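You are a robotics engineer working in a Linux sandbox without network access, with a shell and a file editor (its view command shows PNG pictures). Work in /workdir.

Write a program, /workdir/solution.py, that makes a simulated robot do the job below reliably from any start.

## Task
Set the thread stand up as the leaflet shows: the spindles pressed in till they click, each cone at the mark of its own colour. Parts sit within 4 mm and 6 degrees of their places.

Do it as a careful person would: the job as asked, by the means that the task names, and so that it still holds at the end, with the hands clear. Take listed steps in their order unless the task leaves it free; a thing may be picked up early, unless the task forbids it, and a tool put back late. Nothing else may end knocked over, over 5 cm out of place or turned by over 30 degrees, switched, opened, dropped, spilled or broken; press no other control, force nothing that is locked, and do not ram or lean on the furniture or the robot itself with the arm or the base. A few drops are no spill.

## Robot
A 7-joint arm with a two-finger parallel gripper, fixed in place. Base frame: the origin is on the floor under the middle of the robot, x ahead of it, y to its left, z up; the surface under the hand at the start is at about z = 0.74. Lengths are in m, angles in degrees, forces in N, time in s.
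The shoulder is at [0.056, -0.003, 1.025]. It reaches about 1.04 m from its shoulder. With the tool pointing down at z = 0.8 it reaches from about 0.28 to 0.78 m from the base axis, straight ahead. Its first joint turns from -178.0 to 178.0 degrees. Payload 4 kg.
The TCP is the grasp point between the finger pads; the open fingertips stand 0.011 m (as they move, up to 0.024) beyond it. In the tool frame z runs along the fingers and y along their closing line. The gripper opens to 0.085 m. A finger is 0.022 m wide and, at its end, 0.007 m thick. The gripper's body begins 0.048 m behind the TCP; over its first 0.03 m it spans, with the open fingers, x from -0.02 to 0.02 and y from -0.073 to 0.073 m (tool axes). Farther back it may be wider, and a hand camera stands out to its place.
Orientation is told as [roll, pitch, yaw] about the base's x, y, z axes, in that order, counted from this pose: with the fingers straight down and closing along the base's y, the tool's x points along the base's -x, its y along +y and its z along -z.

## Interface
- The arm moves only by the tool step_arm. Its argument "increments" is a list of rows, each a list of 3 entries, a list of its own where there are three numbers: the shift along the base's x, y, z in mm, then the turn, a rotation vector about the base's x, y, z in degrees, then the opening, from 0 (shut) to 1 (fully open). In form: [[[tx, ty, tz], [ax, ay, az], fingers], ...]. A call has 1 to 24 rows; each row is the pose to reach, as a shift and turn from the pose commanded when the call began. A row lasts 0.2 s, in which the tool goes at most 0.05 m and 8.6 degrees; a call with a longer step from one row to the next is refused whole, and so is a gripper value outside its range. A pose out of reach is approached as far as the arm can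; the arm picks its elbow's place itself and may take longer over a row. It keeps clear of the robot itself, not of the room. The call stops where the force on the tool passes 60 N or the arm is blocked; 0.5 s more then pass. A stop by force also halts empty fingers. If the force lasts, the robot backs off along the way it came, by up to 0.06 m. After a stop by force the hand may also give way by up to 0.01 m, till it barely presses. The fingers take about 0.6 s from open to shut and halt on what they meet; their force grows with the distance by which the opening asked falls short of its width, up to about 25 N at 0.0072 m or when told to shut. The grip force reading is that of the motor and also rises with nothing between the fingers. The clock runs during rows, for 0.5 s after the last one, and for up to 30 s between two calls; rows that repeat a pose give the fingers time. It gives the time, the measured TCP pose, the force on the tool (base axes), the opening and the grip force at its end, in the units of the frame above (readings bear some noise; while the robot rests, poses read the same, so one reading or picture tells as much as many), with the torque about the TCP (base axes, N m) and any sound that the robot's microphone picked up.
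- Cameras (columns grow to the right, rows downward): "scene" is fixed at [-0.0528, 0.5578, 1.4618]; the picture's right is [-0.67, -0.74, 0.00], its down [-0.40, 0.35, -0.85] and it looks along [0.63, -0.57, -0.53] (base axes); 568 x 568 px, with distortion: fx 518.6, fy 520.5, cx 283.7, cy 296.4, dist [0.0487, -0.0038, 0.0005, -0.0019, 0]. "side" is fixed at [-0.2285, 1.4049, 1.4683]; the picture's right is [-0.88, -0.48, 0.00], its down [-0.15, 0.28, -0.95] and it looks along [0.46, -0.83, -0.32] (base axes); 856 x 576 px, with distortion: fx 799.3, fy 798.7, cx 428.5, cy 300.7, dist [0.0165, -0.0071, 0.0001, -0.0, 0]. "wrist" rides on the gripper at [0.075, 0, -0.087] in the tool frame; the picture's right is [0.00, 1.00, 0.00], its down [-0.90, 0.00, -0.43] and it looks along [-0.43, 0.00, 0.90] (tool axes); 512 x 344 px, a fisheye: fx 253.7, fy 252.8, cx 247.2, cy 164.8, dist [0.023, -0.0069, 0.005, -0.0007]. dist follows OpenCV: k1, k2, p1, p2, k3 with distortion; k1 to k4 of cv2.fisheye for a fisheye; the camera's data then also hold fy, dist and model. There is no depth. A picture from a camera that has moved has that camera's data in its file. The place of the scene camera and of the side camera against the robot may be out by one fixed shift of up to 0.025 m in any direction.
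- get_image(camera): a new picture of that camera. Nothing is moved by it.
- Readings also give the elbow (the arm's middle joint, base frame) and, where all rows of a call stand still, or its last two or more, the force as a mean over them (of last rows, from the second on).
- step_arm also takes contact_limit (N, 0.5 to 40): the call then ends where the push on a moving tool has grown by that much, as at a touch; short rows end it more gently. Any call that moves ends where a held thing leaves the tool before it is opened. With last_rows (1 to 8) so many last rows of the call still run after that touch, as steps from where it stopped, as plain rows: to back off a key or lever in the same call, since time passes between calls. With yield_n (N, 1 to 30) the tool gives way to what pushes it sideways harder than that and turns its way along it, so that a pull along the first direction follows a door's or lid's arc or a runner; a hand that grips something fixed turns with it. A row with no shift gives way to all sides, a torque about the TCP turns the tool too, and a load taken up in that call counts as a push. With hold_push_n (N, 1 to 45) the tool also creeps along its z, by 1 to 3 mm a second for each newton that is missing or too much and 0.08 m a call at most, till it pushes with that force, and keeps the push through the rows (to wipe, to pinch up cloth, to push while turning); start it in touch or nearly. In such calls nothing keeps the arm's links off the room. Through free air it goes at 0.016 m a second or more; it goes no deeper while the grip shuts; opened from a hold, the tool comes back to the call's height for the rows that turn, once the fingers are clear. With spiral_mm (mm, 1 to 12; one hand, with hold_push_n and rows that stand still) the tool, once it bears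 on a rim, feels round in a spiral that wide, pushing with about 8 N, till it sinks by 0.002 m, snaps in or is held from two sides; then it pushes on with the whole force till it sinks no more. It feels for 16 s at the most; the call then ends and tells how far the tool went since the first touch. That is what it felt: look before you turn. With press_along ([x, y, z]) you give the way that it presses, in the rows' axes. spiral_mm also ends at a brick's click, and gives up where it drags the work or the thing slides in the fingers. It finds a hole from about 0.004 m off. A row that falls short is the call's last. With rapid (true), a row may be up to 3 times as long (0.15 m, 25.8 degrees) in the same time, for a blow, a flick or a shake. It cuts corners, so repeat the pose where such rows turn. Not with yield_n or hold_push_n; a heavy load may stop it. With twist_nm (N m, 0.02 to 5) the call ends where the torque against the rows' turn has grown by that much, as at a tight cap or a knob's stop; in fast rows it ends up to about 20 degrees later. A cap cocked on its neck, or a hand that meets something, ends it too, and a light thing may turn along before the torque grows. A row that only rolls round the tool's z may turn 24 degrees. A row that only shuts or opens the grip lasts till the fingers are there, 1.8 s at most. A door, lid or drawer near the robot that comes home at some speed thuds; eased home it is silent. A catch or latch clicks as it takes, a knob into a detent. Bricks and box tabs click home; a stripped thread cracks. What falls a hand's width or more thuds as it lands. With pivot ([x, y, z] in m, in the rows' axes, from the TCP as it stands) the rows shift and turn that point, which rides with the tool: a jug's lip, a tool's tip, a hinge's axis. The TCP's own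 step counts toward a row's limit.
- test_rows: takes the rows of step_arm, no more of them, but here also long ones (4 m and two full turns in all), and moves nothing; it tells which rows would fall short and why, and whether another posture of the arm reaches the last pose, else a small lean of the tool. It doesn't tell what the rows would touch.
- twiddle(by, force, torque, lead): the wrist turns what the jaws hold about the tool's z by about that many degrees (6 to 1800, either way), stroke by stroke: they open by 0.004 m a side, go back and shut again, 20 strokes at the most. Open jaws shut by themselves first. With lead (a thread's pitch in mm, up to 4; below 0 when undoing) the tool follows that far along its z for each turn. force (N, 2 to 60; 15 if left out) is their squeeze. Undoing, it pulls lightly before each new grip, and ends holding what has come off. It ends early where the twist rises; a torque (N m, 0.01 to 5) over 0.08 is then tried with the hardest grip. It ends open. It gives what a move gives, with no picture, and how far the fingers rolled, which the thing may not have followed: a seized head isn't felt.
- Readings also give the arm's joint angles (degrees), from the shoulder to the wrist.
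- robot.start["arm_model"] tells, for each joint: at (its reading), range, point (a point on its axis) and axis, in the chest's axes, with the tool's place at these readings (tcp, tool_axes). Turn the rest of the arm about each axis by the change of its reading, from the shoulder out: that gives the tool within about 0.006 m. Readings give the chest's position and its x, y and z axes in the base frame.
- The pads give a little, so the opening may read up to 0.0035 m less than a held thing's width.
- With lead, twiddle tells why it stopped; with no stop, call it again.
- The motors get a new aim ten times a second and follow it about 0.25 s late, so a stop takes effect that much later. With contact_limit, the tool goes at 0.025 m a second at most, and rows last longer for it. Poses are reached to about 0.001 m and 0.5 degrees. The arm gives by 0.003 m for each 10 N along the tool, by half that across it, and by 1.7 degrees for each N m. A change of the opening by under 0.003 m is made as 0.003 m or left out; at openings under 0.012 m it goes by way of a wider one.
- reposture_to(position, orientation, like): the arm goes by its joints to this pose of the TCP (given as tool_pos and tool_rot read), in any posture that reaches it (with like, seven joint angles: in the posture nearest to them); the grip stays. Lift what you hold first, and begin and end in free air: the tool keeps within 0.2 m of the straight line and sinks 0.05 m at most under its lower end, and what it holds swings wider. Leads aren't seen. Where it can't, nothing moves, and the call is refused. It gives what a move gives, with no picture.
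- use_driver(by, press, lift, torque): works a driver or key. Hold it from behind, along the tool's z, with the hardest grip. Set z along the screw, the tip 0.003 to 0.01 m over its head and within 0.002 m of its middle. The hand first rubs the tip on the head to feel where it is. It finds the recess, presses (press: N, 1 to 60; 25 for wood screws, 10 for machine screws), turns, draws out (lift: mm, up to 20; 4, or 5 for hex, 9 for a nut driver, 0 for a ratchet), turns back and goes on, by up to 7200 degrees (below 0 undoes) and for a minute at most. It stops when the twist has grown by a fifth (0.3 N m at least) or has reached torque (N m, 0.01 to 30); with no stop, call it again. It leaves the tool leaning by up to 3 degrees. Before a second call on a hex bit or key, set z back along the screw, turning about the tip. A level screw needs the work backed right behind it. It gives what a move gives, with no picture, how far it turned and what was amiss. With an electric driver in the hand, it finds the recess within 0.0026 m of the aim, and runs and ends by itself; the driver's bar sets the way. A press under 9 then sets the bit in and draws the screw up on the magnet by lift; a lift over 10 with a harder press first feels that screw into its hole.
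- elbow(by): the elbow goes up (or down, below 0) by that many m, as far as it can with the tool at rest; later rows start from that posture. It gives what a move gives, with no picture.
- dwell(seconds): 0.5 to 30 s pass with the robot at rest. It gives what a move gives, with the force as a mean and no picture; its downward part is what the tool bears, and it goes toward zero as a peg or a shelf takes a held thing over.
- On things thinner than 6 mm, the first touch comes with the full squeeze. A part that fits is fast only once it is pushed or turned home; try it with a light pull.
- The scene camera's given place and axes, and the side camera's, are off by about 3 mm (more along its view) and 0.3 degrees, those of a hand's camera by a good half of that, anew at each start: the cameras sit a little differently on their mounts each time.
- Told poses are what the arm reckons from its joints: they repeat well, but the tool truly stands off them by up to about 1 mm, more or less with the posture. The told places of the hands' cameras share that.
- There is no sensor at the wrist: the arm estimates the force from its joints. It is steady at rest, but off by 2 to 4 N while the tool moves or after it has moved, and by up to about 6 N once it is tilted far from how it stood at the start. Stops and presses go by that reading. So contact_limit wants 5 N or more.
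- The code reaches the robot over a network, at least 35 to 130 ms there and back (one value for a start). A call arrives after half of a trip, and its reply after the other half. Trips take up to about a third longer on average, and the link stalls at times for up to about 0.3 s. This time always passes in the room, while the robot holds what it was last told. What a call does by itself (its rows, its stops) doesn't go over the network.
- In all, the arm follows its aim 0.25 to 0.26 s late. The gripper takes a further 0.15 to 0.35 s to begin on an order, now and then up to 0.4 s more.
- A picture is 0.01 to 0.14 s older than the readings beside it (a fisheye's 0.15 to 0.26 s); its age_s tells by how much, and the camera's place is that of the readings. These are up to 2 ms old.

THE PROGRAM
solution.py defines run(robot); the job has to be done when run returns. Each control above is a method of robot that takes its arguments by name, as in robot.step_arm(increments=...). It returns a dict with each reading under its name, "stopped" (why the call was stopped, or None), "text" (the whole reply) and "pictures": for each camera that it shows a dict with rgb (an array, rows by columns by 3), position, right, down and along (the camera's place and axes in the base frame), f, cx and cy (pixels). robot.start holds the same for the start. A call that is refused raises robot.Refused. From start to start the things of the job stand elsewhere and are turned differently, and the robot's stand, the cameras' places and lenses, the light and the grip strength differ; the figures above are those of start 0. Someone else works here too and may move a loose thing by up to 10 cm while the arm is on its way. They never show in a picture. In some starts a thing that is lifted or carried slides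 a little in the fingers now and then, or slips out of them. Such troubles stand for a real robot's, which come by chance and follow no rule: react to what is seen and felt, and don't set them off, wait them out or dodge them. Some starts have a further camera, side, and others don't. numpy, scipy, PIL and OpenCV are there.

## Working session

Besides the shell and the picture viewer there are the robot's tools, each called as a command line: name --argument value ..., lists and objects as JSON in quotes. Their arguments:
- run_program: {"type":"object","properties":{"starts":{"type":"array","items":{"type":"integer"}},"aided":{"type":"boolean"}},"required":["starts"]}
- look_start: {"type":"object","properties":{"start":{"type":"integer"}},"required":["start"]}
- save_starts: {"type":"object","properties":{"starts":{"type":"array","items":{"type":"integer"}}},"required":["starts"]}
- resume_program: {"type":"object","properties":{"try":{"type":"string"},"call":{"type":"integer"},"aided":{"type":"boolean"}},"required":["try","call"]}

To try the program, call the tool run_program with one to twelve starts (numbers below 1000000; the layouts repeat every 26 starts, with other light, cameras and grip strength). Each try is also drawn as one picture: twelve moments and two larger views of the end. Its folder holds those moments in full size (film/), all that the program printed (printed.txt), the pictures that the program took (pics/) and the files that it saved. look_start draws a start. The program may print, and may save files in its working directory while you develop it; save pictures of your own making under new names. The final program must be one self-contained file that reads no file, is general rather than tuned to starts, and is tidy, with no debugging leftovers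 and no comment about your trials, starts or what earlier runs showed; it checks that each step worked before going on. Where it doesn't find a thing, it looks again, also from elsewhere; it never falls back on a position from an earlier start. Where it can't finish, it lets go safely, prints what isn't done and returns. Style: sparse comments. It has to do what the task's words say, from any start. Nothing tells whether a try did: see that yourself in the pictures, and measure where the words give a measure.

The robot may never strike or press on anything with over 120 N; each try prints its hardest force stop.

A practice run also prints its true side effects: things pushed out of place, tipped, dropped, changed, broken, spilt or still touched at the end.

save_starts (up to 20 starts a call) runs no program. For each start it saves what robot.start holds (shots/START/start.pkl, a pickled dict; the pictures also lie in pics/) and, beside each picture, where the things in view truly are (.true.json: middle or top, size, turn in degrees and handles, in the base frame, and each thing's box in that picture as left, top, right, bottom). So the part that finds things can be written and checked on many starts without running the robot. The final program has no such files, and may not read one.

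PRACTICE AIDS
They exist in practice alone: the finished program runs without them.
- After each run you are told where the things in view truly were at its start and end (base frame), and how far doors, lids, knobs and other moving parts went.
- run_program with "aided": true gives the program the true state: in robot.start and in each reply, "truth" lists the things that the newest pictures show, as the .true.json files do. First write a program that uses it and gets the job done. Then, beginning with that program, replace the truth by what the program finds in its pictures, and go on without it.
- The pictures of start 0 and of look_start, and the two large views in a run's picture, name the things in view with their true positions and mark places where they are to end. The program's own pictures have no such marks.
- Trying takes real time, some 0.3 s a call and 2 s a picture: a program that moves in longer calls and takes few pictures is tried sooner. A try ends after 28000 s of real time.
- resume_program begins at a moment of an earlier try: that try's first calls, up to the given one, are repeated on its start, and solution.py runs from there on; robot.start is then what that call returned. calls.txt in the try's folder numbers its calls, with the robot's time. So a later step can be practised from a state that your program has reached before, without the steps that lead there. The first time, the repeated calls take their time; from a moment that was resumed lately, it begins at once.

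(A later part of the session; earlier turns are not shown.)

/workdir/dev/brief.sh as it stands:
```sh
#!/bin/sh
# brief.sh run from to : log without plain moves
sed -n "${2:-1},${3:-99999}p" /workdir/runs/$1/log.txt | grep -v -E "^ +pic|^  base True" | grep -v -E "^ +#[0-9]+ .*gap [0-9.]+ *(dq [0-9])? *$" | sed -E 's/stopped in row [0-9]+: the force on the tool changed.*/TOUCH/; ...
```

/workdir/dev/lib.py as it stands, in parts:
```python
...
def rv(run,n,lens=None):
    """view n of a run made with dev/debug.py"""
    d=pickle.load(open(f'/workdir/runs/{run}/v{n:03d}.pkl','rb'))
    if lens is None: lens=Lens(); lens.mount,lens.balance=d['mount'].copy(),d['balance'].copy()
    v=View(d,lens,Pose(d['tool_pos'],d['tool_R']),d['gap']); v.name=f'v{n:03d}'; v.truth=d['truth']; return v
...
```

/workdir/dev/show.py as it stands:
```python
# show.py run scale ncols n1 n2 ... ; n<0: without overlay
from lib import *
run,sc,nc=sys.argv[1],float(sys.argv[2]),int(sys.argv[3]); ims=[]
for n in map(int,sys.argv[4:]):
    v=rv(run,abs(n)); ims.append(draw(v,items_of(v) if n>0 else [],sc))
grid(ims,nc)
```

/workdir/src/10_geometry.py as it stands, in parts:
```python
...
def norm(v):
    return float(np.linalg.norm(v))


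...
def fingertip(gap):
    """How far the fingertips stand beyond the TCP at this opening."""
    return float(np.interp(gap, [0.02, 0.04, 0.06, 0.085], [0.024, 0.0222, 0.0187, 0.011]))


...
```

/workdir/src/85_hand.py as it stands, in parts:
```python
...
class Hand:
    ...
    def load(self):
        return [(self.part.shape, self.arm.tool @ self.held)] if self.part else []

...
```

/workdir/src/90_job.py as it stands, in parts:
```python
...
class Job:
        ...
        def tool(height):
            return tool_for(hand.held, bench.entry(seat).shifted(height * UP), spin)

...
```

```bash
cd /workdir; L=runs/010_start8/log.txt; n=$(grep -n "== mount pad" $L | head -1 | cut -d: -f1); dev/brief.sh 010_start8 $n | grep -v -E "plan|cl8|NONE|None" | sed -E 's/ foot [-0-9.,]+$//; s/stopped in row.*held thing left.*/LEFT/' | head -90
```

```text
== mount pad ('pad', 0) try 1 t 282.1 call 34
 track pad proof 0.50 by 0.49,0.55 at 529.0,92.7,757.1 tilt 0.1 ERR 1.0,1.7,-0.9 tt 0 
 track pad proof 0.45 by 0.48,0.49,0.26 at 528.8,92.4,757.6 tilt 1.0 ERR 0.8,1.4,-0.4 tt 0 
 #44 t326 step 530.0,88.2,770.9 r 0,-20,110 F -1,-1,4 gap 46.8   LEFT
 load True sup 0.64 fm 0.1,-0.6,-0.1 at 529.3,93.0,807.8 tilt 0.8 ERR -0.7,2.0,-1.2 tt 2
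 load True sup 0.60 fm -0.6,-0.4,-0.6 at 614.9,-248.9,868.8 tilt 0.7 ERR 0.9,1.1,-0.2 tt 1
 load True sup 0.64 fm -0.6,-0.1,-0.3 at 615.0,-250.0,849.7 tilt 0.2 ERR 1.0,2.0,-0.3 tt 1
 OFFSET (2.5, 0)
 sink from base 615.3,-149.5,740.6
 load True sup 0.58 fm -0.6,-0.2,-0.8 at 616.7,-248.1,841.7 tilt 0.3 ERR 0.7,1.9,-0.3 tt 1
 load True sup 0.56 fm -0.2,-0.1,-1.2 at 617.3,-248.3,840.2 tilt 7.6 ERR 1.3,1.7,-0.8 tt 9
 load True sup 0.27 fm 0.0,0.0,0.0 at 616.2,-247.9,836.4 tilt 14.7 head 40 ERR 2.2,2.1,-0.6 tt 15
 #61 t344 step 612.2,-252.6,807.4 r 0,-20,40 F -0,0,2 gap 46.4 cl10  TOUCH
 #62 t345 step 612.7,-252.2,806.6 r 1,-20,39 F 2,-1,0 gap 46.4 cl10  TOUCH
 thread False short 25.3
 load False sup 0.02 fm 0.0,0.0,0.0 at 615.1,-250.0,868.7 tilt 0.1 ERR 12.1,-1.0,-35.3 tt 33
!! SETBACK the pad slipped from the fingers call 66
== search pad call 67
 detect pad at 572.6,-262.5,762.1 tilt 1.0
== mount pad ('pad', 0) try 1 t 362.9 call 74
 track pad proof 0.47 by 0.53,0.45 at 530.2,171.6,756.2 tilt 1.3 
 track pad proof 0.54 by 0.53,0.34,0.71 at 529.0,170.6,758.2 tilt 0.1 
 #85 t386 step 528.0,167.0,797.5 r -0,-21,60 F 0,-2,0 gap 46.8   LEFT
 load True sup 0.66 fm 0.1,-0.3,0.6 at 530.8,170.7,785.2 tilt 1.0
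 load True sup 0.67 fm 0.1,-0.5,0.4 at 530.5,170.7,807.3 tilt 1.0
 load True sup 0.62 fm -0.3,0.3,0.3 at 615.7,-248.7,868.9 tilt 0.4
 load True sup 0.52 fm 0.0,0.2,0.6 at 614.7,-249.4,849.2 tilt 0.4
 OFFSET (-2.5, 0)
 sink from base 614.9,-149.3,740.1
 load True sup 0.54 fm -0.2,0.1,-0.3 at 612.3,-249.6,842.2 tilt 2.6 ERR 0.3,0.4,1.2 tt 4
 load True sup 0.31 fm 0.0,0.0,0.0 at 612.2,-249.6,839.9 tilt 20.3 head -179
 load True sup 0.34 fm -0.2,0.2,0.1 at 613.1,-249.7,839.7 tilt 20.1 head -177
 load True sup 0.41 fm 1.0,0.4,2.5 at 614.1,-249.2,837.1 tilt 18.0 head -178 ERR 0.1,0.8,1.1 tt 19
 load True sup 0.46 fm 1.2,0.5,2.3 at 614.2,-249.3,837.2 tilt 17.4 head -177 ERR 0.2,0.7,1.2 tt 18
 load True sup 0.39 fm 1.4,0.3,2.9 at 616.1,-249.9,836.5 tilt 14.9 head -177
 load True sup 0.51 fm 2.3,0.2,4.9 at 617.5,-249.0,827.4 tilt 10.7 head -178
 #113 t410 step 614.0,-249.5,784.2 r -0,-22,0 F -0,0,4 gap 46.8 cl10   
 thread True short 0.8
 track pad proof 0.51 by 0.50,0.53 at 616.0,-249.6,764.9 tilt 6.4 ERR 2.0,0.4,-1.1 tt 8 
 done Seat(kind='pad', slot=0) True clicked False
== mount pad ('pad', 1) try 1 t 414.5 call 118
 track pad proof 0.46 by 0.45,0.48 at 529.5,250.4,758.1 tilt 0.3 ERR 0.5,0.4,0.1 tt 0 
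 track pad proof 0.49 by 0.45,0.45,0.65 at 529.1,250.2,758.6 tilt 0.3 ERR 0.1,0.2,0.6 tt 0 
 load True sup 0.68 fm -0.3,-0.6,1.3 at 529.4,251.2,807.7 tilt 0.2 ERR 0.4,1.2,-0.3 tt 0
 load True sup 0.61 fm -0.7,0.1,0.9 at 615.4,-149.2,868.9 tilt 0.1 ERR 1.4,0.8,-0.1 tt 1
 load True sup 0.68 fm -0.7,0.2,0.7 at 614.6,-149.4,849.5 tilt 0.0 ERR 0.6,0.6,0.5 tt 1
 OFFSET (0, 1.8)
 sink from base 614.8,-149.6,740.2
 load True sup 0.67 fm -0.6,0.2,0.6 at 614.6,-148.2,841.8 tilt 0.5 ERR 0.6,0.8,0.8 tt 0
 #142 t450 step 608.9,-149.9,852.7 r 0,-20,10 F 1,-2,3 gap 45.5   LEFT
 load True sup 0.65 fm -1.0,0.1,-1.4 at 614.5,-148.7,841.2 tilt 2.5 ERR 0.5,0.3,0.2 tt 2
 load True sup 0.56 fm -0.9,0.1,-2.0 at 614.6,-148.5,841.5 tilt 3.0 ERR 0.6,0.5,0.5 tt 3
 load False sup 0.02 fm -0.9,0.1,-2.0 at 613.9,-148.4,832.9 tilt 3.1 ERR 0.9,1.6,-11.1 tt 26
!! SETBACK the pad slipped from the fingers call 149
== search pad call 150
 detect pad at 614.4,-150.2,762.9 tilt 1.9 ERR 0.4,0.8,-0.1 tt 0
== mount pad ('pad', 1) try 2 t 463.6 call 157
 done Seat(kind='pad', slot=1) True clicked False
== mount pad ('pad', 2) try 2 t 463.6 call 157
 track pad proof 0.58 by 0.61,0.58 at 572.8,-262.2,761.7 tilt 1.5 ERR 1.8,0.8,-1.3 tt 180 
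 track pad proof 0.53 by 0.61,0.53,0.48 at 572.5,-262.0,762.7 tilt 0.7 ERR 1.5,1.0,-0.3 tt 180 
 #167 t479 step 570.7,-263.5,782.4 r 0,-7,-0 F 1,-2,3 gap 47.5   LEFT
 load False sup 0.03 fm 0.0,0.0,0.0 at 572.7,-263.8,812.8 tilt 1.6 ERR 16.7,6.2,54.8 tt 139
!! SETBACK the pad slipped from the fingers call 170
== search pad call 171
 detect pad at 557.5,-269.5,756.4 tilt 15.5 head -176 ERR 1.5,0.5,-1.6 tt 139
== mount pad ('pad', 2) try 3 t 490.8 call 178
 track pad proof 0.53 by 0.51,0.61 at 557.4,-268.7,758.7 tilt 37.9 head -179 ERR 1.4,1.3,0.7 tt 139 
 track pad proof 0.61 by 0.61,0.61 at 556.9,-268.7,758.3 tilt 41.6 head -179 ERR 0.9,1.3,0.3 tt 139 
 track pad proof 0.56 by 0.58,0.62,0.45 at 557.0,-268.7,758.5 tilt 41.6 head -179 ERR 1.0,1.3,0.5 tt 139 
 load False sup 0.02 fm 0.0,0.0,0.0 at 556.9,-269.1,808.5 tilt 41.6 head -179 ERR -0.1,2.9,49.5 tt 139
!! SETBACK the pad slipped from the fingers call 199
== search pad call 200
 detect pad at 557.3,-272.0,758.9 tilt 14.0 head 179 ERR 0.3,0.0,-0.1 tt 139
== mount pad ('pad', 2) try 4 t 562.1 call 208
 track pad proof 0.53 by 0.49,0.65 at 558.7,-271.8,758.9 tilt 38.1 head 180 ERR 1.7,0.2,-0.1 tt 139 
 track pad proof 0.77 by 0.77,0.78 at 558.3,-271.5,758.6 tilt 39.2 head -178 ERR 1.3,0.5,-0.4 tt 139 
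 track pad proof 0.73 by 0.79,0.75,0.63 at 558.4,-271.5,758.5 tilt 39.8 head -178 ERR 1.4,0.5,-0.5 tt 139 
 load True sup 0.66 fm -0.2,-0.5,0.8 at 559.6,-272.1,807.9 tilt 41.2 head -175 ERR 2.6,0.9,-1.1 tt 137
 load True sup 0.79 fm -0.1,-0.1,-0.1 at 615.8,-49.4,868.8 tilt 0.3 ERR 0.8,0.6,-1.2 tt 176
 load True sup 0.76 fm -0.2,-0.4,-0.7 at 614.3,-49.9,849.7 tilt 1.4 ERR 1.3,1.1,-0.3 tt 176
 OFFSET (4, 0)
 sink from base 614.6,-149.7,740.3
 load True sup 0.70 fm -0.4,-0.1,1.0 at 618.3,-48.2,840.3 tilt 1.8 ERR 1.3,0.8,-2.7 tt 170
 load True sup 0.00 fm 0.0,0.0,0.0 at 618.6,-46.6,832.7 tilt 31.8 head 20 ERR 0.6,1.4,-8.3 tt 145
 #244 t636 step 624.4,-45.9,856.8 r 0,21,20 F 1,1,2 gap 46.8   LEFT
 load True sup 0.21 fm -0.1,0.4,0.0 at 618.4,-46.9,833.1 tilt 34.0 head 21 ERR 0.4,2.1,-7.9 tt 144
 load True sup 0.20 fm -0.2,0.5,-0.4 at 617.9,-46.4,832.2 tilt 34.9 head 21 ERR 0.9,2.6,-7.8 tt 143
 load True sup 0.22 fm -0.2,0.5,-0.8 at 617.5,-47.0,832.7 tilt 33.9 head 21 ERR 1.5,2.0,-8.3 tt 143
 load True sup 0.20 fm -0.9,0.8,-3.0 at 617.4,-46.7,834.7 tilt 33.9 head 21 ERR 1.4,2.3,-5.3 tt 143
```

```bash
cd /workdir/dev && python3 - <<'EOF'
import json,glob,collections,pickle
S=collections.defaultdict(dict)
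known=('guide mast','thread guide','felt pad','cone holder','spool spindle','leaflet','thread stand base','spindle tray','cone tray')
for i in range(26):
    for f in glob.glob(f'/workdir/shots/{i}/**/*.true.json',recursive=True):
        for t in json.load(open(f))['things']:
            if t['name'] not in known and 'thread cone' not in t['name']: S[t['name']][i]=t.get('centre')
print(dict(S))
import subprocess
for r in sorted(glob.glob('/workdir/runs/009*')+glob.glob('/workdir/runs/010*')):
    X={}
    for f in sorted(glob.glob(r+'/v*.pkl'))[:20]+sorted(glob.glob(r+'/v*.pkl'))[-60::3]:
        for t in pickle.load(open(f,'rb'))['truth']:
            if t['name'] not in known and 'thread cone' not in t['name']: X[t['name']]=(f[-8:],t.get('centre'),t.get('size'))
    print(r[-11:],X)
EOF
```

```text
{'pink napkin': {2: [0.355, 0.631, 0.76]}}
/009_start0 {'yellow napkin': ('v006.pkl', [0.545, 0.538, 0.754], None)}
/009_start1 {'yellow napkin': ('v006.pkl', [0.545, 0.538, 0.754], None)}
009_start14 {'yellow napkin': ('v071.pkl', [0.544, 0.688, 0.754], None)}
009_start15 {}
009_start20 {}
/009_start6 {}
/009_start8 {'yellow napkin': ('v001.pkl', [0.545, 0.538, 0.754], None)}
/009_start9 {}
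/010_start8 {'yellow napkin': ('v378.pkl', [0.545, 0.538, 0.754], None), 'pink napkin': ('v372.pkl', [0.355, 0.581, 0.76], None)}
```

View /workdir/runs/010_start8/film.png

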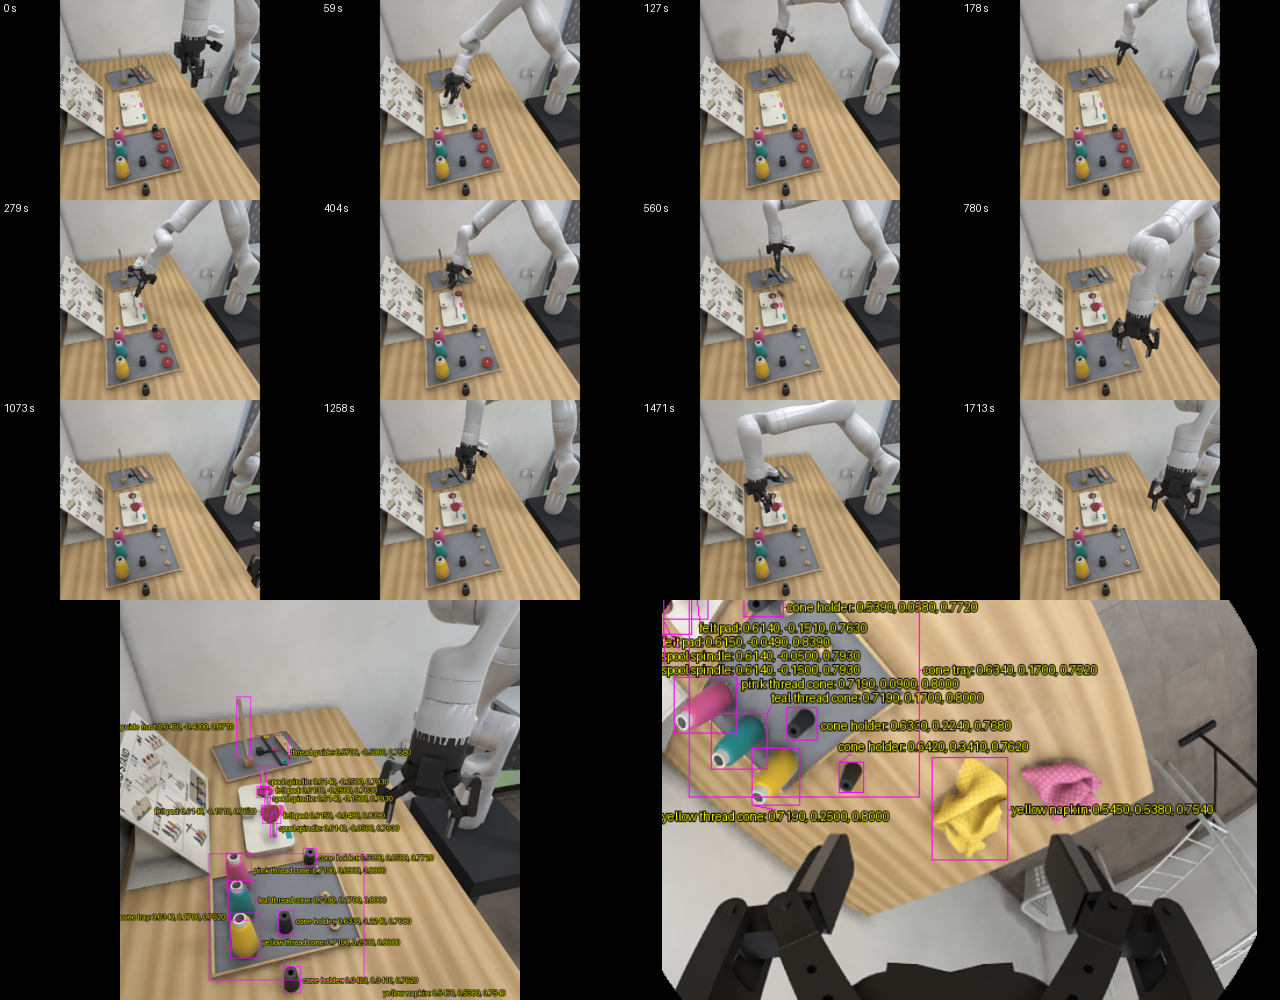

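```bash
cd /workdir && grep -n -E "#16[0-9] |#17[01] |#19[0-9] " runs/010_start8/log.txt | grep -v "pic" | cut -c1-110; grep -E "pic v.* #(16[0-9]|170|19[0-9])$" runs/010_start8/log.txt | tr -d '\n'; grep " plan pad" runs/010_start8/log.txt | sed -n 4,6p
```

```text
242:      #161 t472 step 570.8,-263.3,832.1 r 1,-5,0 F 0,-0,1 gap 66.1    
245:      #163 t473 step 570.7,-262.4,831.9 r 0,-6,0 F 0,-2,-0 gap 66.1    
246:      #164 t476 step 570.7,-262.4,781.6 r 0,-6,0 F 1,-1,1 gap 66.1 {'contact_limit': 8}   
249:      #166 t477 step 570.7,-262.4,781.8 r 0,-6,0 F 1,-1,1 gap 55.3    
250:      #167 t479 step 570.7,-263.5,782.4 r 0,-7,-0 F 1,-2,3 gap 47.5   stopped in row 2: the held thing lef
251:      #168 t481 step 570.9,-263.8,832.5 r 0,-7,0 F 0,-1,1 gap 46.4    
254:      #170 t482 step 570.9,-263.8,832.6 r 0,-7,0 F 0,-1,1 gap 66.4    
256:      #171 t484 step 570.4,-263.8,872.1 r 0,-7,0 F -0,-1,0 gap 66.4    
281:      #190 t537 repo 549.8,-263.7,826.3 r 28,6,-132 F -0,0,0 gap 66.4    dq 3
284:      #192 t538 step 547.4,-263.5,825.4 r 31,8,-132 F 0,-1,-0 gap 66.4    
285:      #193 t541 step 547.9,-263.4,775.8 r 31,8,-132 F 1,-1,2 gap 66.4 {'contact_limit': 8}   
288:      #195 t543 step 547.8,-263.2,775.1 r 31,8,-132 F -0,0,2 gap 54.4    
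289:      #196 t544 step 547.8,-263.2,775.1 r 31,8,-132 F 0,0,1 gap 46.8    
290:      #197 t545 step 548.0,-263.8,825.3 r 31,8,-132 F 0,0,-2 gap 46.4    
293:      #199 t547 step 547.9,-263.7,825.0 r 31,8,-132 F 0,0,-2 gap 66.4    
    pic v055 #160    pic v056 #162    pic v057 #165    pic v058 #169    pic v065 #191    pic v066 #194    pic v067 #198 plan pad lean 5 h 0.003 at 572.6,-262.5,762.1 tilt 1.0 ERR 1.6,0.5,-0.9 truetilt 180
 plan pad lean 20 h 0.003 at 557.5,-269.5,756.4 tilt 15.5 head -176 ERR 1.5,0.5,-1.6 truetilt 139
 plan pad lean 20 h 0.003 at 557.4,-268.7,758.7 tilt 37.9 head -179 ERR 1.4,1.3,0.7 truetilt 139
```

```bash
cd /workdir/dev && python3 show.py 010_start8 1.5 2 57 -58 66 -67; python3 - <<'EOF'
from lib import *
for n in (56,57,58,66,67):
    v=rv('010_start8',n); t=min([t for t in v.truth if t['name']=='felt pad'],key=lambda t:norm(t['centre']-v.tool.p)); print(n,t['centre'],t['tilt'],v.tool.p,v.tool@[0,0,fingertip(.0465)])
EOF
```

```text
56 [0.571, -0.263, 0.763] 180 [ 0.57 -0.26  0.83] [ 0.57 -0.26  0.81]
57 [0.571, -0.263, 0.763] 180 [ 0.57 -0.26  0.78] [ 0.57 -0.26  0.76]
58 [0.556, -0.27, 0.758] 139 [ 0.57 -0.26  0.83] [ 0.57 -0.26  0.81]
66 [0.556, -0.27, 0.758] 139 [ 0.55 -0.26  0.78] [ 0.56 -0.27  0.76]
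67 [0.557, -0.272, 0.759] 139 [ 0.55 -0.26  0.83] [ 0.56 -0.27  0.81]
```

View /workdir/v/a.png

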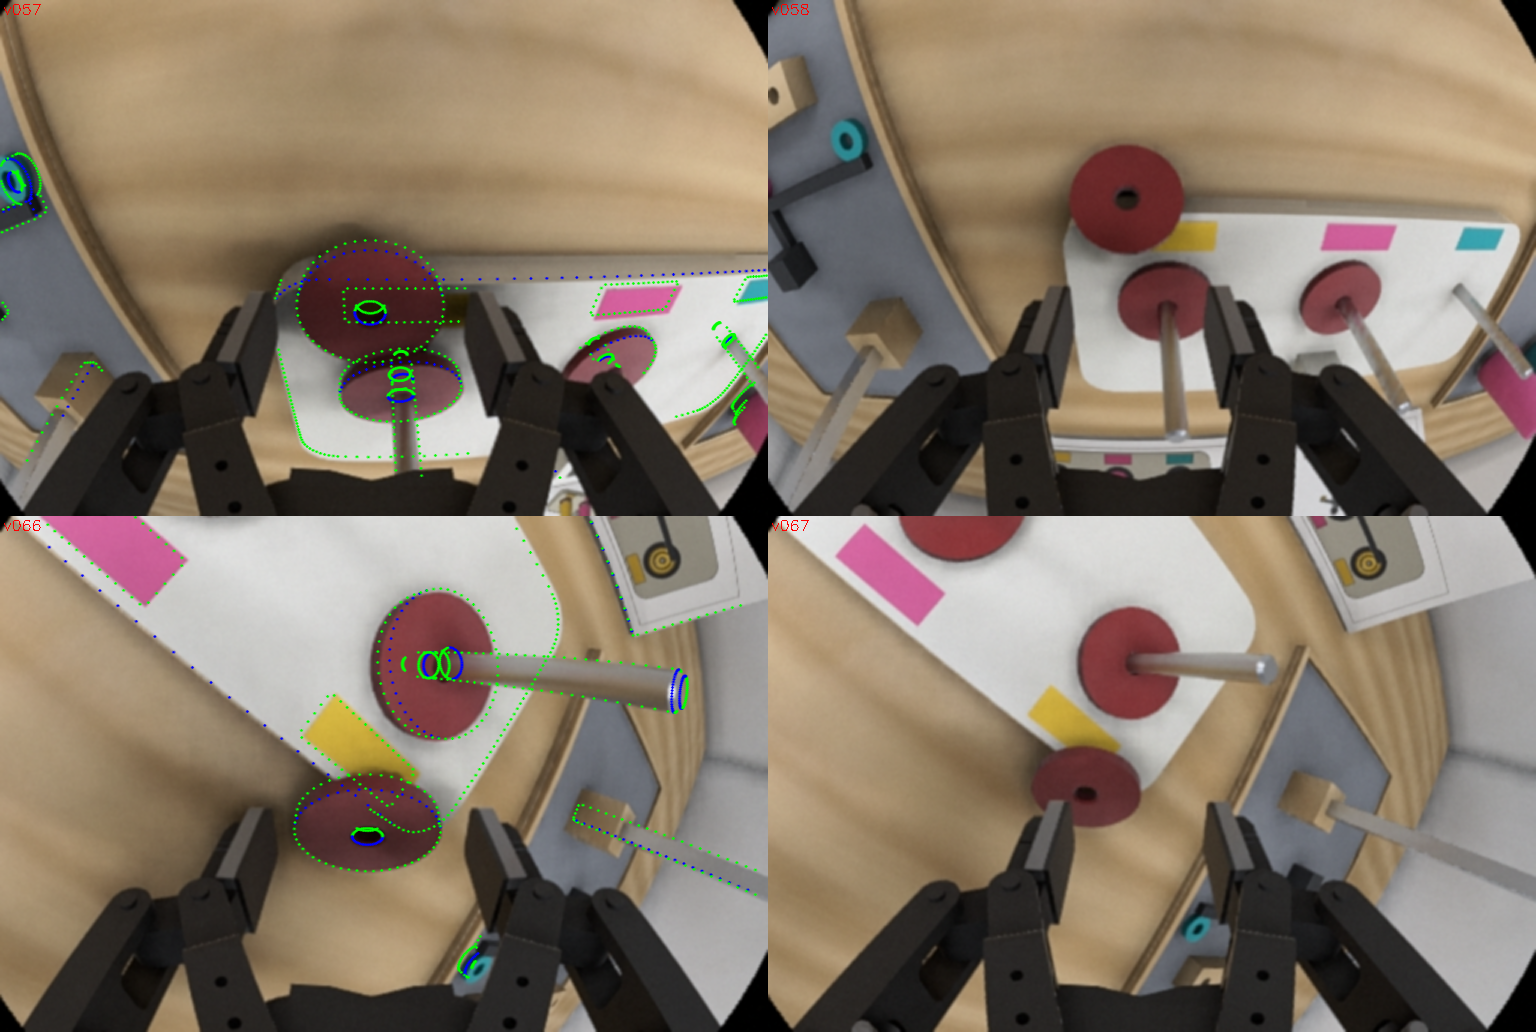

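```bash
cd /workdir && ls && wc -l src/*.py && cat dev/build.sh
```

```text
dev
pics
runs
shots
solution.py
src
start0
tab.py
v
  114 src/10_geometry.py
  134 src/20_view.py
  106 src/30_shapes.py
  124 src/40_fitting.py
  170 src/50_finding.py
  111 src/60_arm.py
  133 src/70_planning.py
   69 src/75_choices.py
  146 src/80_bench.py
  160 src/85_hand.py
  319 src/90_job.py
 1586 total
#!/bin/sh
cd /workdir
if [ "$1" = final ]; then cat src/*.py > solution.py; else cat src/*.py dev/debug.py ${1:+dev/x_$1.py} > solution.py; fi
python3 -c "import ast;ast.parse(open('solution.py').read())" && wc -l solution.py
```

```bash
cd /workdir && cat src/00* src/10_geometry.py src/20_view.py src/30_shapes.py
```

```text
"""Sets up the thread stand: spindles, felt pads, cone holders, cones, mast and thread guide."""
import collections
import contextlib
import functools
import itertools

import cv2
import numpy as np
from scipy.spatial.transform import Rotation

TABLE = 0.74
EX, EY, UP = np.eye(3)
TOOL_DOWN = np.diag([-1.0, 1.0, -1.0])


def unit(v):
    v = np.asarray(v, float)
    return v / (np.linalg.norm(v, axis=-1, keepdims=True) + 1e-12)


def norm(v):
    return float(np.linalg.norm(v))


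def turn(rotvec):
    return Rotation.from_rotvec(rotvec).as_matrix()


def rotvec(R):
    return Rotation.from_matrix(R).as_rotvec()


def rot_z(degrees):
    c, s = np.cos(np.radians(degrees)), np.sin(np.radians(degrees))
    return np.array([[c, -s, 0], [s, c, 0], [0, 0, 1]])


def rot_y(degrees):
    c, s = np.cos(np.radians(degrees)), np.sin(np.radians(degrees))
    return np.array([[c, 0, s], [0, 1, 0], [-s, 0, c]])


def heading(v):
    return float(np.degrees(np.arctan2(v[1], v[0])))


def angle(a, b):
    return float(np.degrees(np.arccos(np.clip(unit(a) @ unit(b), -1, 1))))


def wrap(degrees, period=360):
    return (degrees + period / 2) % period - period / 2


def align(a, b):
    """The shortest rotation that takes direction a to direction b."""
    return turn(unit(np.cross(a, b)) * np.radians(angle(a, b)))


def tool_rotation(yaw, lean):
    """Fingers lean from straight down toward yaw; for lean > 0 the camera is below them."""
    return rot_z(yaw) @ rot_y(-lean) @ TOOL_DOWN


class Pose:
    def __init__(self, p, R=np.eye(3)):
        self.p, self.R = np.array(p, float), np.array(R, float)

    def __matmul__(self, other):
        if isinstance(other, Pose):
            return Pose(self.p + self.R @ other.p, self.R @ other.R)
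        return np.asarray(other, float) @ self.R.T + self.p

    def inverse(self):
        return Pose(-self.R.T @ self.p, self.R.T)

    def shifted(self, by):
        return Pose(self.p + by, self.R)

    def at_height(self, z):
        return Pose([self.p[0], self.p[1], z], self.R)

    def levelled(self):
        return Pose(self.p, rot_z(self.yaw))

    @property
    def axis(self):
        return self.R[:, 2]

    @property
    def yaw(self):
        return heading(self.R[:, 0])

    @property
    def tilt(self):
        return angle(self.axis, UP)


def fingertip(gap):
    """How far the fingertips stand beyond the TCP at this opening."""
    return float(np.interp(gap, [0.02, 0.04, 0.06, 0.085], [0.024, 0.0222, 0.0187, 0.011]))


def finger_boxes(gap):
    """Convex pieces of both fingers as corner points in the tool frame."""
    y, z = gap / 2, fingertip(gap)
    pieces = [(0.011, [(y, z), (y + 0.007, z), (y + 0.008, z - 0.038), (y, z - 0.038)]),
              (0.008, [(y + 0.007, z - 0.017), (y + 0.014, z - 0.021), (y + 0.017, z - 0.04), (y + 0.007, z - 0.04)]),
              (0.0135, [(y + 0.002, z - 0.038), (y + 0.016, z - 0.038), (y + 0.033, z - 0.051), (y + 0.03, z - 0.061),
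                        (y + 0.002, z - 0.05)]),
              (0.0195, [(y + 0.001, z - 0.042), (y + 0.013, z - 0.04), (0.021, -0.079), (0.006, -0.079)]),
              (0.0135, [(y + 0.021, z - 0.05), (y + 0.033, z - 0.052), (0.071, -0.085), (0.04, -0.09)])]
    return [np.array([(sx * x, side * a, b) for a, b in section for sx in (-1, 1)])
            for x, section in pieces for side in (-1, 1)]


def ramp(x, low, high):
    return np.clip((x - low) / (high - low), 0, 1)


def sample(image, uv):
    uv = uv.astype(np.float32)
    return cv2.remap(image, uv[..., 0], uv[..., 1], cv2.INTER_LINEAR, borderMode=cv2.BORDER_CONSTANT)


class Lens:
    """What is learnt about the hand camera: its true seat on the hand and its colour cast."""

    def __init__(self):
        self.mount = np.zeros(6)
        self.balance = np.ones(3, np.float32)

    def whiten(self, views):
        """Takes the palest pixels, those of the base and the leaflet, to be white."""
        pixels = np.vstack([view.shot["rgb"].reshape(-1, 3) for view in views])
        pixels = pixels[pixels.max(1) < 250]
        white = pixels[pixels[:, 2] >= np.percentile(pixels[:, 2], 96)].mean(0)
        self.balance = (white.mean() / white).astype(np.float32)
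        for view in views:
            view.refresh()


class View:
    """A picture of the hand camera with its geometry and its colour maps."""

    def __init__(self, shot, lens, tool, gap):
        self.shot, self.lens, self.tool, self.gap = shot, lens, tool, gap
        u, _, vt = np.linalg.svd(np.array([shot["right"], shot["down"], shot["along"]], float).T)
        self.told = Pose(shot["position"], u @ vt)
        self.focal = np.array([shot["f"], shot.get("fy", shot["f"])])
        self.centre = np.array([shot["cx"], shot["cy"]])
        self.k = np.array(shot["dist"], float)
        self.refresh()

    def place(self):
        self.eye = self.told @ Pose(self.lens.mount[:3], turn(self.lens.mount[3:]))

    def refresh(self):
        self.place()
        self.rgb = cv2.GaussianBlur(self.shot["rgb"].astype(np.float32) * self.lens.balance / 255, (0, 0), 0.6)
        self.free = self.unmasked()
        self.level = float(np.percentile(self.rgb.max(2)[self.free > 0], 60))
        self.hsv = cv2.cvtColor(self.rgb, cv2.COLOR_RGB2HSV)
        self.maps = {}

    def stretch(self, t):
        k, t2 = self.k, t * t
        return 1 + t2 * (k[0] + t2 * (k[1] + t2 * (k[2] + t2 * k[3])))

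    def project(self, points):
        q = (points - self.eye.p) @ self.eye.R
        r = np.hypot(q[..., 0], q[..., 1]) + 1e-12
        t = np.minimum(np.arctan2(r, q[..., 2]), 1.5)
        return q[..., :2] * (t * self.stretch(t) / r)[..., None] * self.focal + self.centre

    def ray(self, uv):
        m = (np.asarray(uv, float) - self.centre) / self.focal
        t = d = np.linalg.norm(m, axis=-1) + 1e-12
        for _ in range(6):
            t = d / self.stretch(t)
        return np.concatenate([m * (np.sin(t) / d)[..., None], np.cos(t)[..., None]], -1) @ self.eye.R.T

    def hit(self, uv, z):
        ray = self.ray(uv)
        return self.eye.p + ray * ((z - self.eye.p[2]) / np.minimum(ray[..., 2], -1e-3))[..., None]

    def pixel_size(self, point):
        return norm(point - self.eye.p) / self.focal[0]

    def sees(self, points):
        return sample(self.free, self.project(np.atleast_2d(points))[None])[0] > 0.99

    def unmasked(self):
        """1 where the picture shows the room rather than the hand or the lens's rim."""
        h, w = self.shot["rgb"].shape[:2]
        mask = np.zeros((h, w), np.uint8)
        cv2.circle(mask, tuple(int(c) for c in self.centre), int(1.08 * self.focal[0]), 1, -1)
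        palm = np.array(list(itertools.product((-0.02, 0.02), (-0.045, 0.045), (-0.064, -0.075))))
        share = np.linspace(0, 1, 7)[:, None, None, None]
        for corners in finger_boxes(self.gap) + [palm]:
            lines = (share * corners[:, None] + (1 - share) * corners[None]).reshape(-1, 3)
            hull = cv2.convexHull(np.round(self.project(self.tool @ lines)).astype(np.int32))
            cv2.fillConvexPoly(mask, hull, 0)
        return cv2.erode(mask, np.ones((3, 3), np.uint8)).astype(np.float32)

    def paint(self, name):
        """How surely each pixel has this colour, from 0 to 1."""
        if name not in self.maps:
            hue, sat, val = self.hsv[..., 0], self.hsv[..., 1], self.hsv[..., 2] / self.level
            if name == "black":
                sure = ramp(val, 0.55, 0.38) * ramp(sat * val, 0.17, 0.12)
            elif name == "vivid":
                sure = ramp(sat, 0.25, 0.4)
            elif name == "metal":
                sure = ramp(sat * val, 0.31, 0.22) * ramp(val, 0.25, 0.4)
            elif name == "white":
                sure = ramp(val, 0.55, 0.7) * ramp(sat, 0.28, 0.18)
            else:
                middle, spread, pale = HUES[name]
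                sure = ramp(np.abs(wrap(hue - middle)), spread + 2.5, spread - 2.5) * ramp(sat, pale - 0.08, pale + 0.08)
                sure *= ramp(val, 0.1, 0.16)
            self.maps[name] = (sure * self.free).astype(np.float32)
        return self.maps[name]

    def grain(self):
        """Strength and direction of the picture's edges, as the two parts of the doubled angle."""
        if "grain" not in self.maps:
            gx, gy = (cv2.Sobel(self.rgb, -1, *d) / 4 for d in ((1, 0), (0, 1)))
            terms = [cv2.GaussianBlur(t.sum(2), (0, 0), 0.8) for t in (gx * gx - gy * gy, 2 * gx * gy, gx * gx + gy * gy)]
            faint = 0.08 * (self.rgb.mean(2) + 0.2 * self.level)
            self.maps["grain"] = np.dstack(terms[:2]) * (self.free / (terms[2] + faint ** 2))[..., None]
        return self.maps["grain"]

    def blobs(self, name, z, least, most):
        """Places at height z of the patches of one colour whose area lies between least and most."""
        mask = cv2.morphologyEx((self.paint(name) > 0.5).astype(np.uint8), cv2.MORPH_OPEN, np.ones((2, 2), np.uint8))
        _, _, stats, middles = cv2.connectedComponentsWithStats(mask)
        places = self.hit(middles[1:] - 0.5, z)
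        areas = stats[1:, cv2.CC_STAT_AREA] * (np.linalg.norm(places - self.eye.p, axis=1) / self.focal[0]) ** 2
        return [p for p, a in zip(places, areas) if least < a < most and on_table(p)]


HUES = {"teal": (185, 25, 0.25), "pink": (332, 17, 0.27), "red": (359, 13, 0.25), "yellow": (52, 13.5, 0.45),
        "brass": (45, 11, 0.55)}


def on_table(p):
    return (0.25 < p[..., 0]) & (np.hypot(p[..., 0], p[..., 1]) < 1.0)


class Solid:
    """A box with rounded corners, a cylinder or a frustum that stands along z."""

    def __init__(self, paint, z, radius=0.0, half=(0.0, 0.0), at=(0.0, 0.0), hollow=False, rims=(True, True)):
        self.paint, self.z, self.hollow, self.rims = paint, z, hollow, rims
        self.radius = np.broadcast_to(radius, 2).astype(float)
        self.half, self.at = np.array(half, float), np.array(at, float)

    def distance(self, points):
        low, high = self.z
        z = points[..., 2]
        q = np.abs(points[..., :2] - self.at) - self.half
        side = np.linalg.norm(np.maximum(q, 0), axis=-1) + np.minimum(q.max(-1), 0) - np.interp(z, self.z, self.radius)
        end = np.maximum(low - z, z - high) - (0.001 if self.hollow else 0)
        return np.hypot(np.maximum(side, 0), np.maximum(end, 0)) + np.minimum(np.maximum(side, end), 0)

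    def ring(self, end):
        r = self.radius[end]
        arc = np.linspace(0, 90, 1 if r == 0 else 7) if self.half.any() else np.arange(0, 90, 7.5)
        corners = [self.half * sign + r * rot_z(90 * k + a)[:2, 0]
                   for k, sign in enumerate(((1, 1), (-1, 1), (-1, -1), (1, -1))) for a in arc]
        return np.column_stack([corners + self.at, np.full(len(corners), self.z[end])])

    def edges(self):
        """Rows of point, stretch of edge, the normals of the two faces that meet there, and whether it is sharp."""
        rings = self.ring(0), self.ring(1)
        walls = unit(np.cross(np.roll(rings[0], -1, 0) - rings[0], rings[1] - rings[0])) * (-1 if self.hollow else 1)
        lines = [(a, b, wall, cap, True) for ring, cap, shown in zip(rings, (-UP, UP), self.rims) if shown
                 for a, b, wall in zip(ring, np.roll(ring, -1, 0), walls)]
        if self.z[1] - self.z[0] > 0.004 and not self.hollow:
            lines += [(a, b, one, other, one @ other < 0.5) for a, b, one, other in zip(*rings, walls, np.roll(walls, 1, 0))]
        rows = []
        for a, b, one, other, sharp in lines:
            n = int(np.clip(norm(b - a) / 0.003 + 0.37, 1, 40))
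            rows += [np.r_[a + (b - a) * (i + 0.5) / n, (b - a) / n, one, other, sharp] for i in range(n)]
        return np.array(rows)


def patch(paint, z, radius=0.0, half=(0.0, 0.0), at=(0.0, 0.0)):
    """A mark or a blind hole on an upper face."""
    return Solid(paint, (z - 1e-4, z), radius, half, at, rims=(False, True))


class Shape:
    def __init__(self, *solids, squash=1.0):
        self.scale = np.array([1, squash, 1])
        self.solids = [solid for solid in solids if solid.z[1] - solid.z[0] > 0.001]
        edges = [solid.edges() for solid in solids]
        self.paints = np.repeat([solid.paint for solid in solids], [len(e) for e in edges])
        self.edges = np.vstack(edges)
        self.edges[:, :6] *= np.tile(self.scale, 2)
        self.height = max(solid.z[1] for solid in solids)
        self.middle = np.array([0, 0, self.height / 2])
        self.size = np.linalg.norm(self.edges[:, :3] - self.middle, axis=1).max()
        _, spread = np.unique(np.round(self.edges[:, :3] / 0.008), axis=0, return_index=True)
        self.skin = self.edges[spread, :3]

    def distance(self, points):
        points = points / self.scale
        d = np.min([s.distance(points) for s in self.solids if not s.hollow], axis=0)
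        return np.max([d] + [-s.distance(points) for s in self.solids if s.hollow], axis=0)

    def hides(self, points, eye):
        """Whether this shape stands between the points and the eye, all in its own frame."""
        ways = unit(eye - points)
        nearest = ((self.middle - points) * ways).sum(1)
        near = np.linalg.norm(points + ways * nearest[:, None] - self.middle, axis=1) < self.size
        steps = np.maximum(nearest[near] - self.size, 0)[:, None] + np.geomspace(0.001, min(2 * self.size, 0.2), 24)
        near[near] = (self.distance(points[near, None] + ways[near, None] * steps[..., None]) < -0.0003).any(1)
        return near


COLOURS = ("yellow", "pink", "teal")
SLOTS = (-0.1, 0.0, 0.1)
PLATE, MARK_X, SOCKET_X, SOCKET_TOP, EYE_X = 0.02, -0.039, 0.06, 0.047, -0.058
UPPER, LOWER = dict(rims=(False, True)), dict(rims=(True, False))

BASE = Shape(Solid("white", (0, PLATE), 0.02, (0.0449, 0.1298), (0.014, 0), **UPPER),
             Solid("any", (PLATE, SOCKET_TOP), half=(0.0137, 0.0137), at=(SOCKET_X, 0), **UPPER),
             patch("dark", SOCKET_TOP, half=(0.0064, 0.0064), at=(SOCKET_X, 0)),
             *[patch("dark", PLATE, 0.00455, at=(0, y)) for y in SLOTS],
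             *[patch("vivid", PLATE, half=(0.008, 0.022), at=(MARK_X, y)) for y in SLOTS])
SPINDLE = Shape(Solid("brass", (0, 0.004), (0.003, 0.0044), **LOWER), Solid("brass", (0.004, 0.014), 0.0044, **UPPER),
                Solid("metal", (0.014, 0.0926), 0.0044, **UPPER), Solid("any", (0.0926, 0.094), (0.0044, 0.0033), **UPPER))
PAD, PINCHED_PAD = (Shape(Solid("red", (0, 0.006), 0.025), Solid("red", (0, 0.006), 0.0052, hollow=True), squash=squash)
                    for squash in (1.0, 0.95))
HOLDER = Shape(Solid("black", (0, 0.045), (0.0157, 0.0119)), patch("dark", 0.045, 0.0049))
MAST = Shape(Solid("metal", (0, 0.25), half=(0.00585, 0.00585)))
LEAFLET = Shape(Solid("white", (0, 0.305), half=(0.001, 0.21)))
RACKS = {"spindle": Shape(Solid("any", (0, 0.02), half=(0.017, 0.03))), "mast": Shape(Solid("any", (0, 0.035), half=(0.018, 0.018)))}


def cone_shape(colour):
    return Shape(Solid("any", (0, 0.009), 0.0205, **LOWER), Solid(colour, (0.009, 0.0142), (0.021, 0.0271), **LOWER),
                 Solid(colour, (0.0142, 0.0942), (0.0271, 0.0185)), Solid(colour, (0.0942, 0.096), (0.0185, 0.013), **UPPER),
                 Solid("any", (0.096, 0.108), (0.013, 0.0119), **UPPER), patch("dark", 0.108, 0.0088))


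def guide_shape(colours):
    return Shape(Solid("black", (0, 0.0235), half=(0.0117, 0.0117)),
                 Solid("black", (0, 0.0072), half=(0.014, 0.005), at=(-0.0255, 0)),
                 Solid("black", (0, 0.0072), half=(0.0044, 0.105), at=(-0.0437, 0)),
                 *[Solid(colour, (0, 0.0062), radius, at=(EYE_X, y), hollow=hollow)
                   for colour, y in zip(colours, SLOTS) for radius, hollow in ((0.0108, False), (0.0048, True))])cat: 'src/00*': No such file or directory
```

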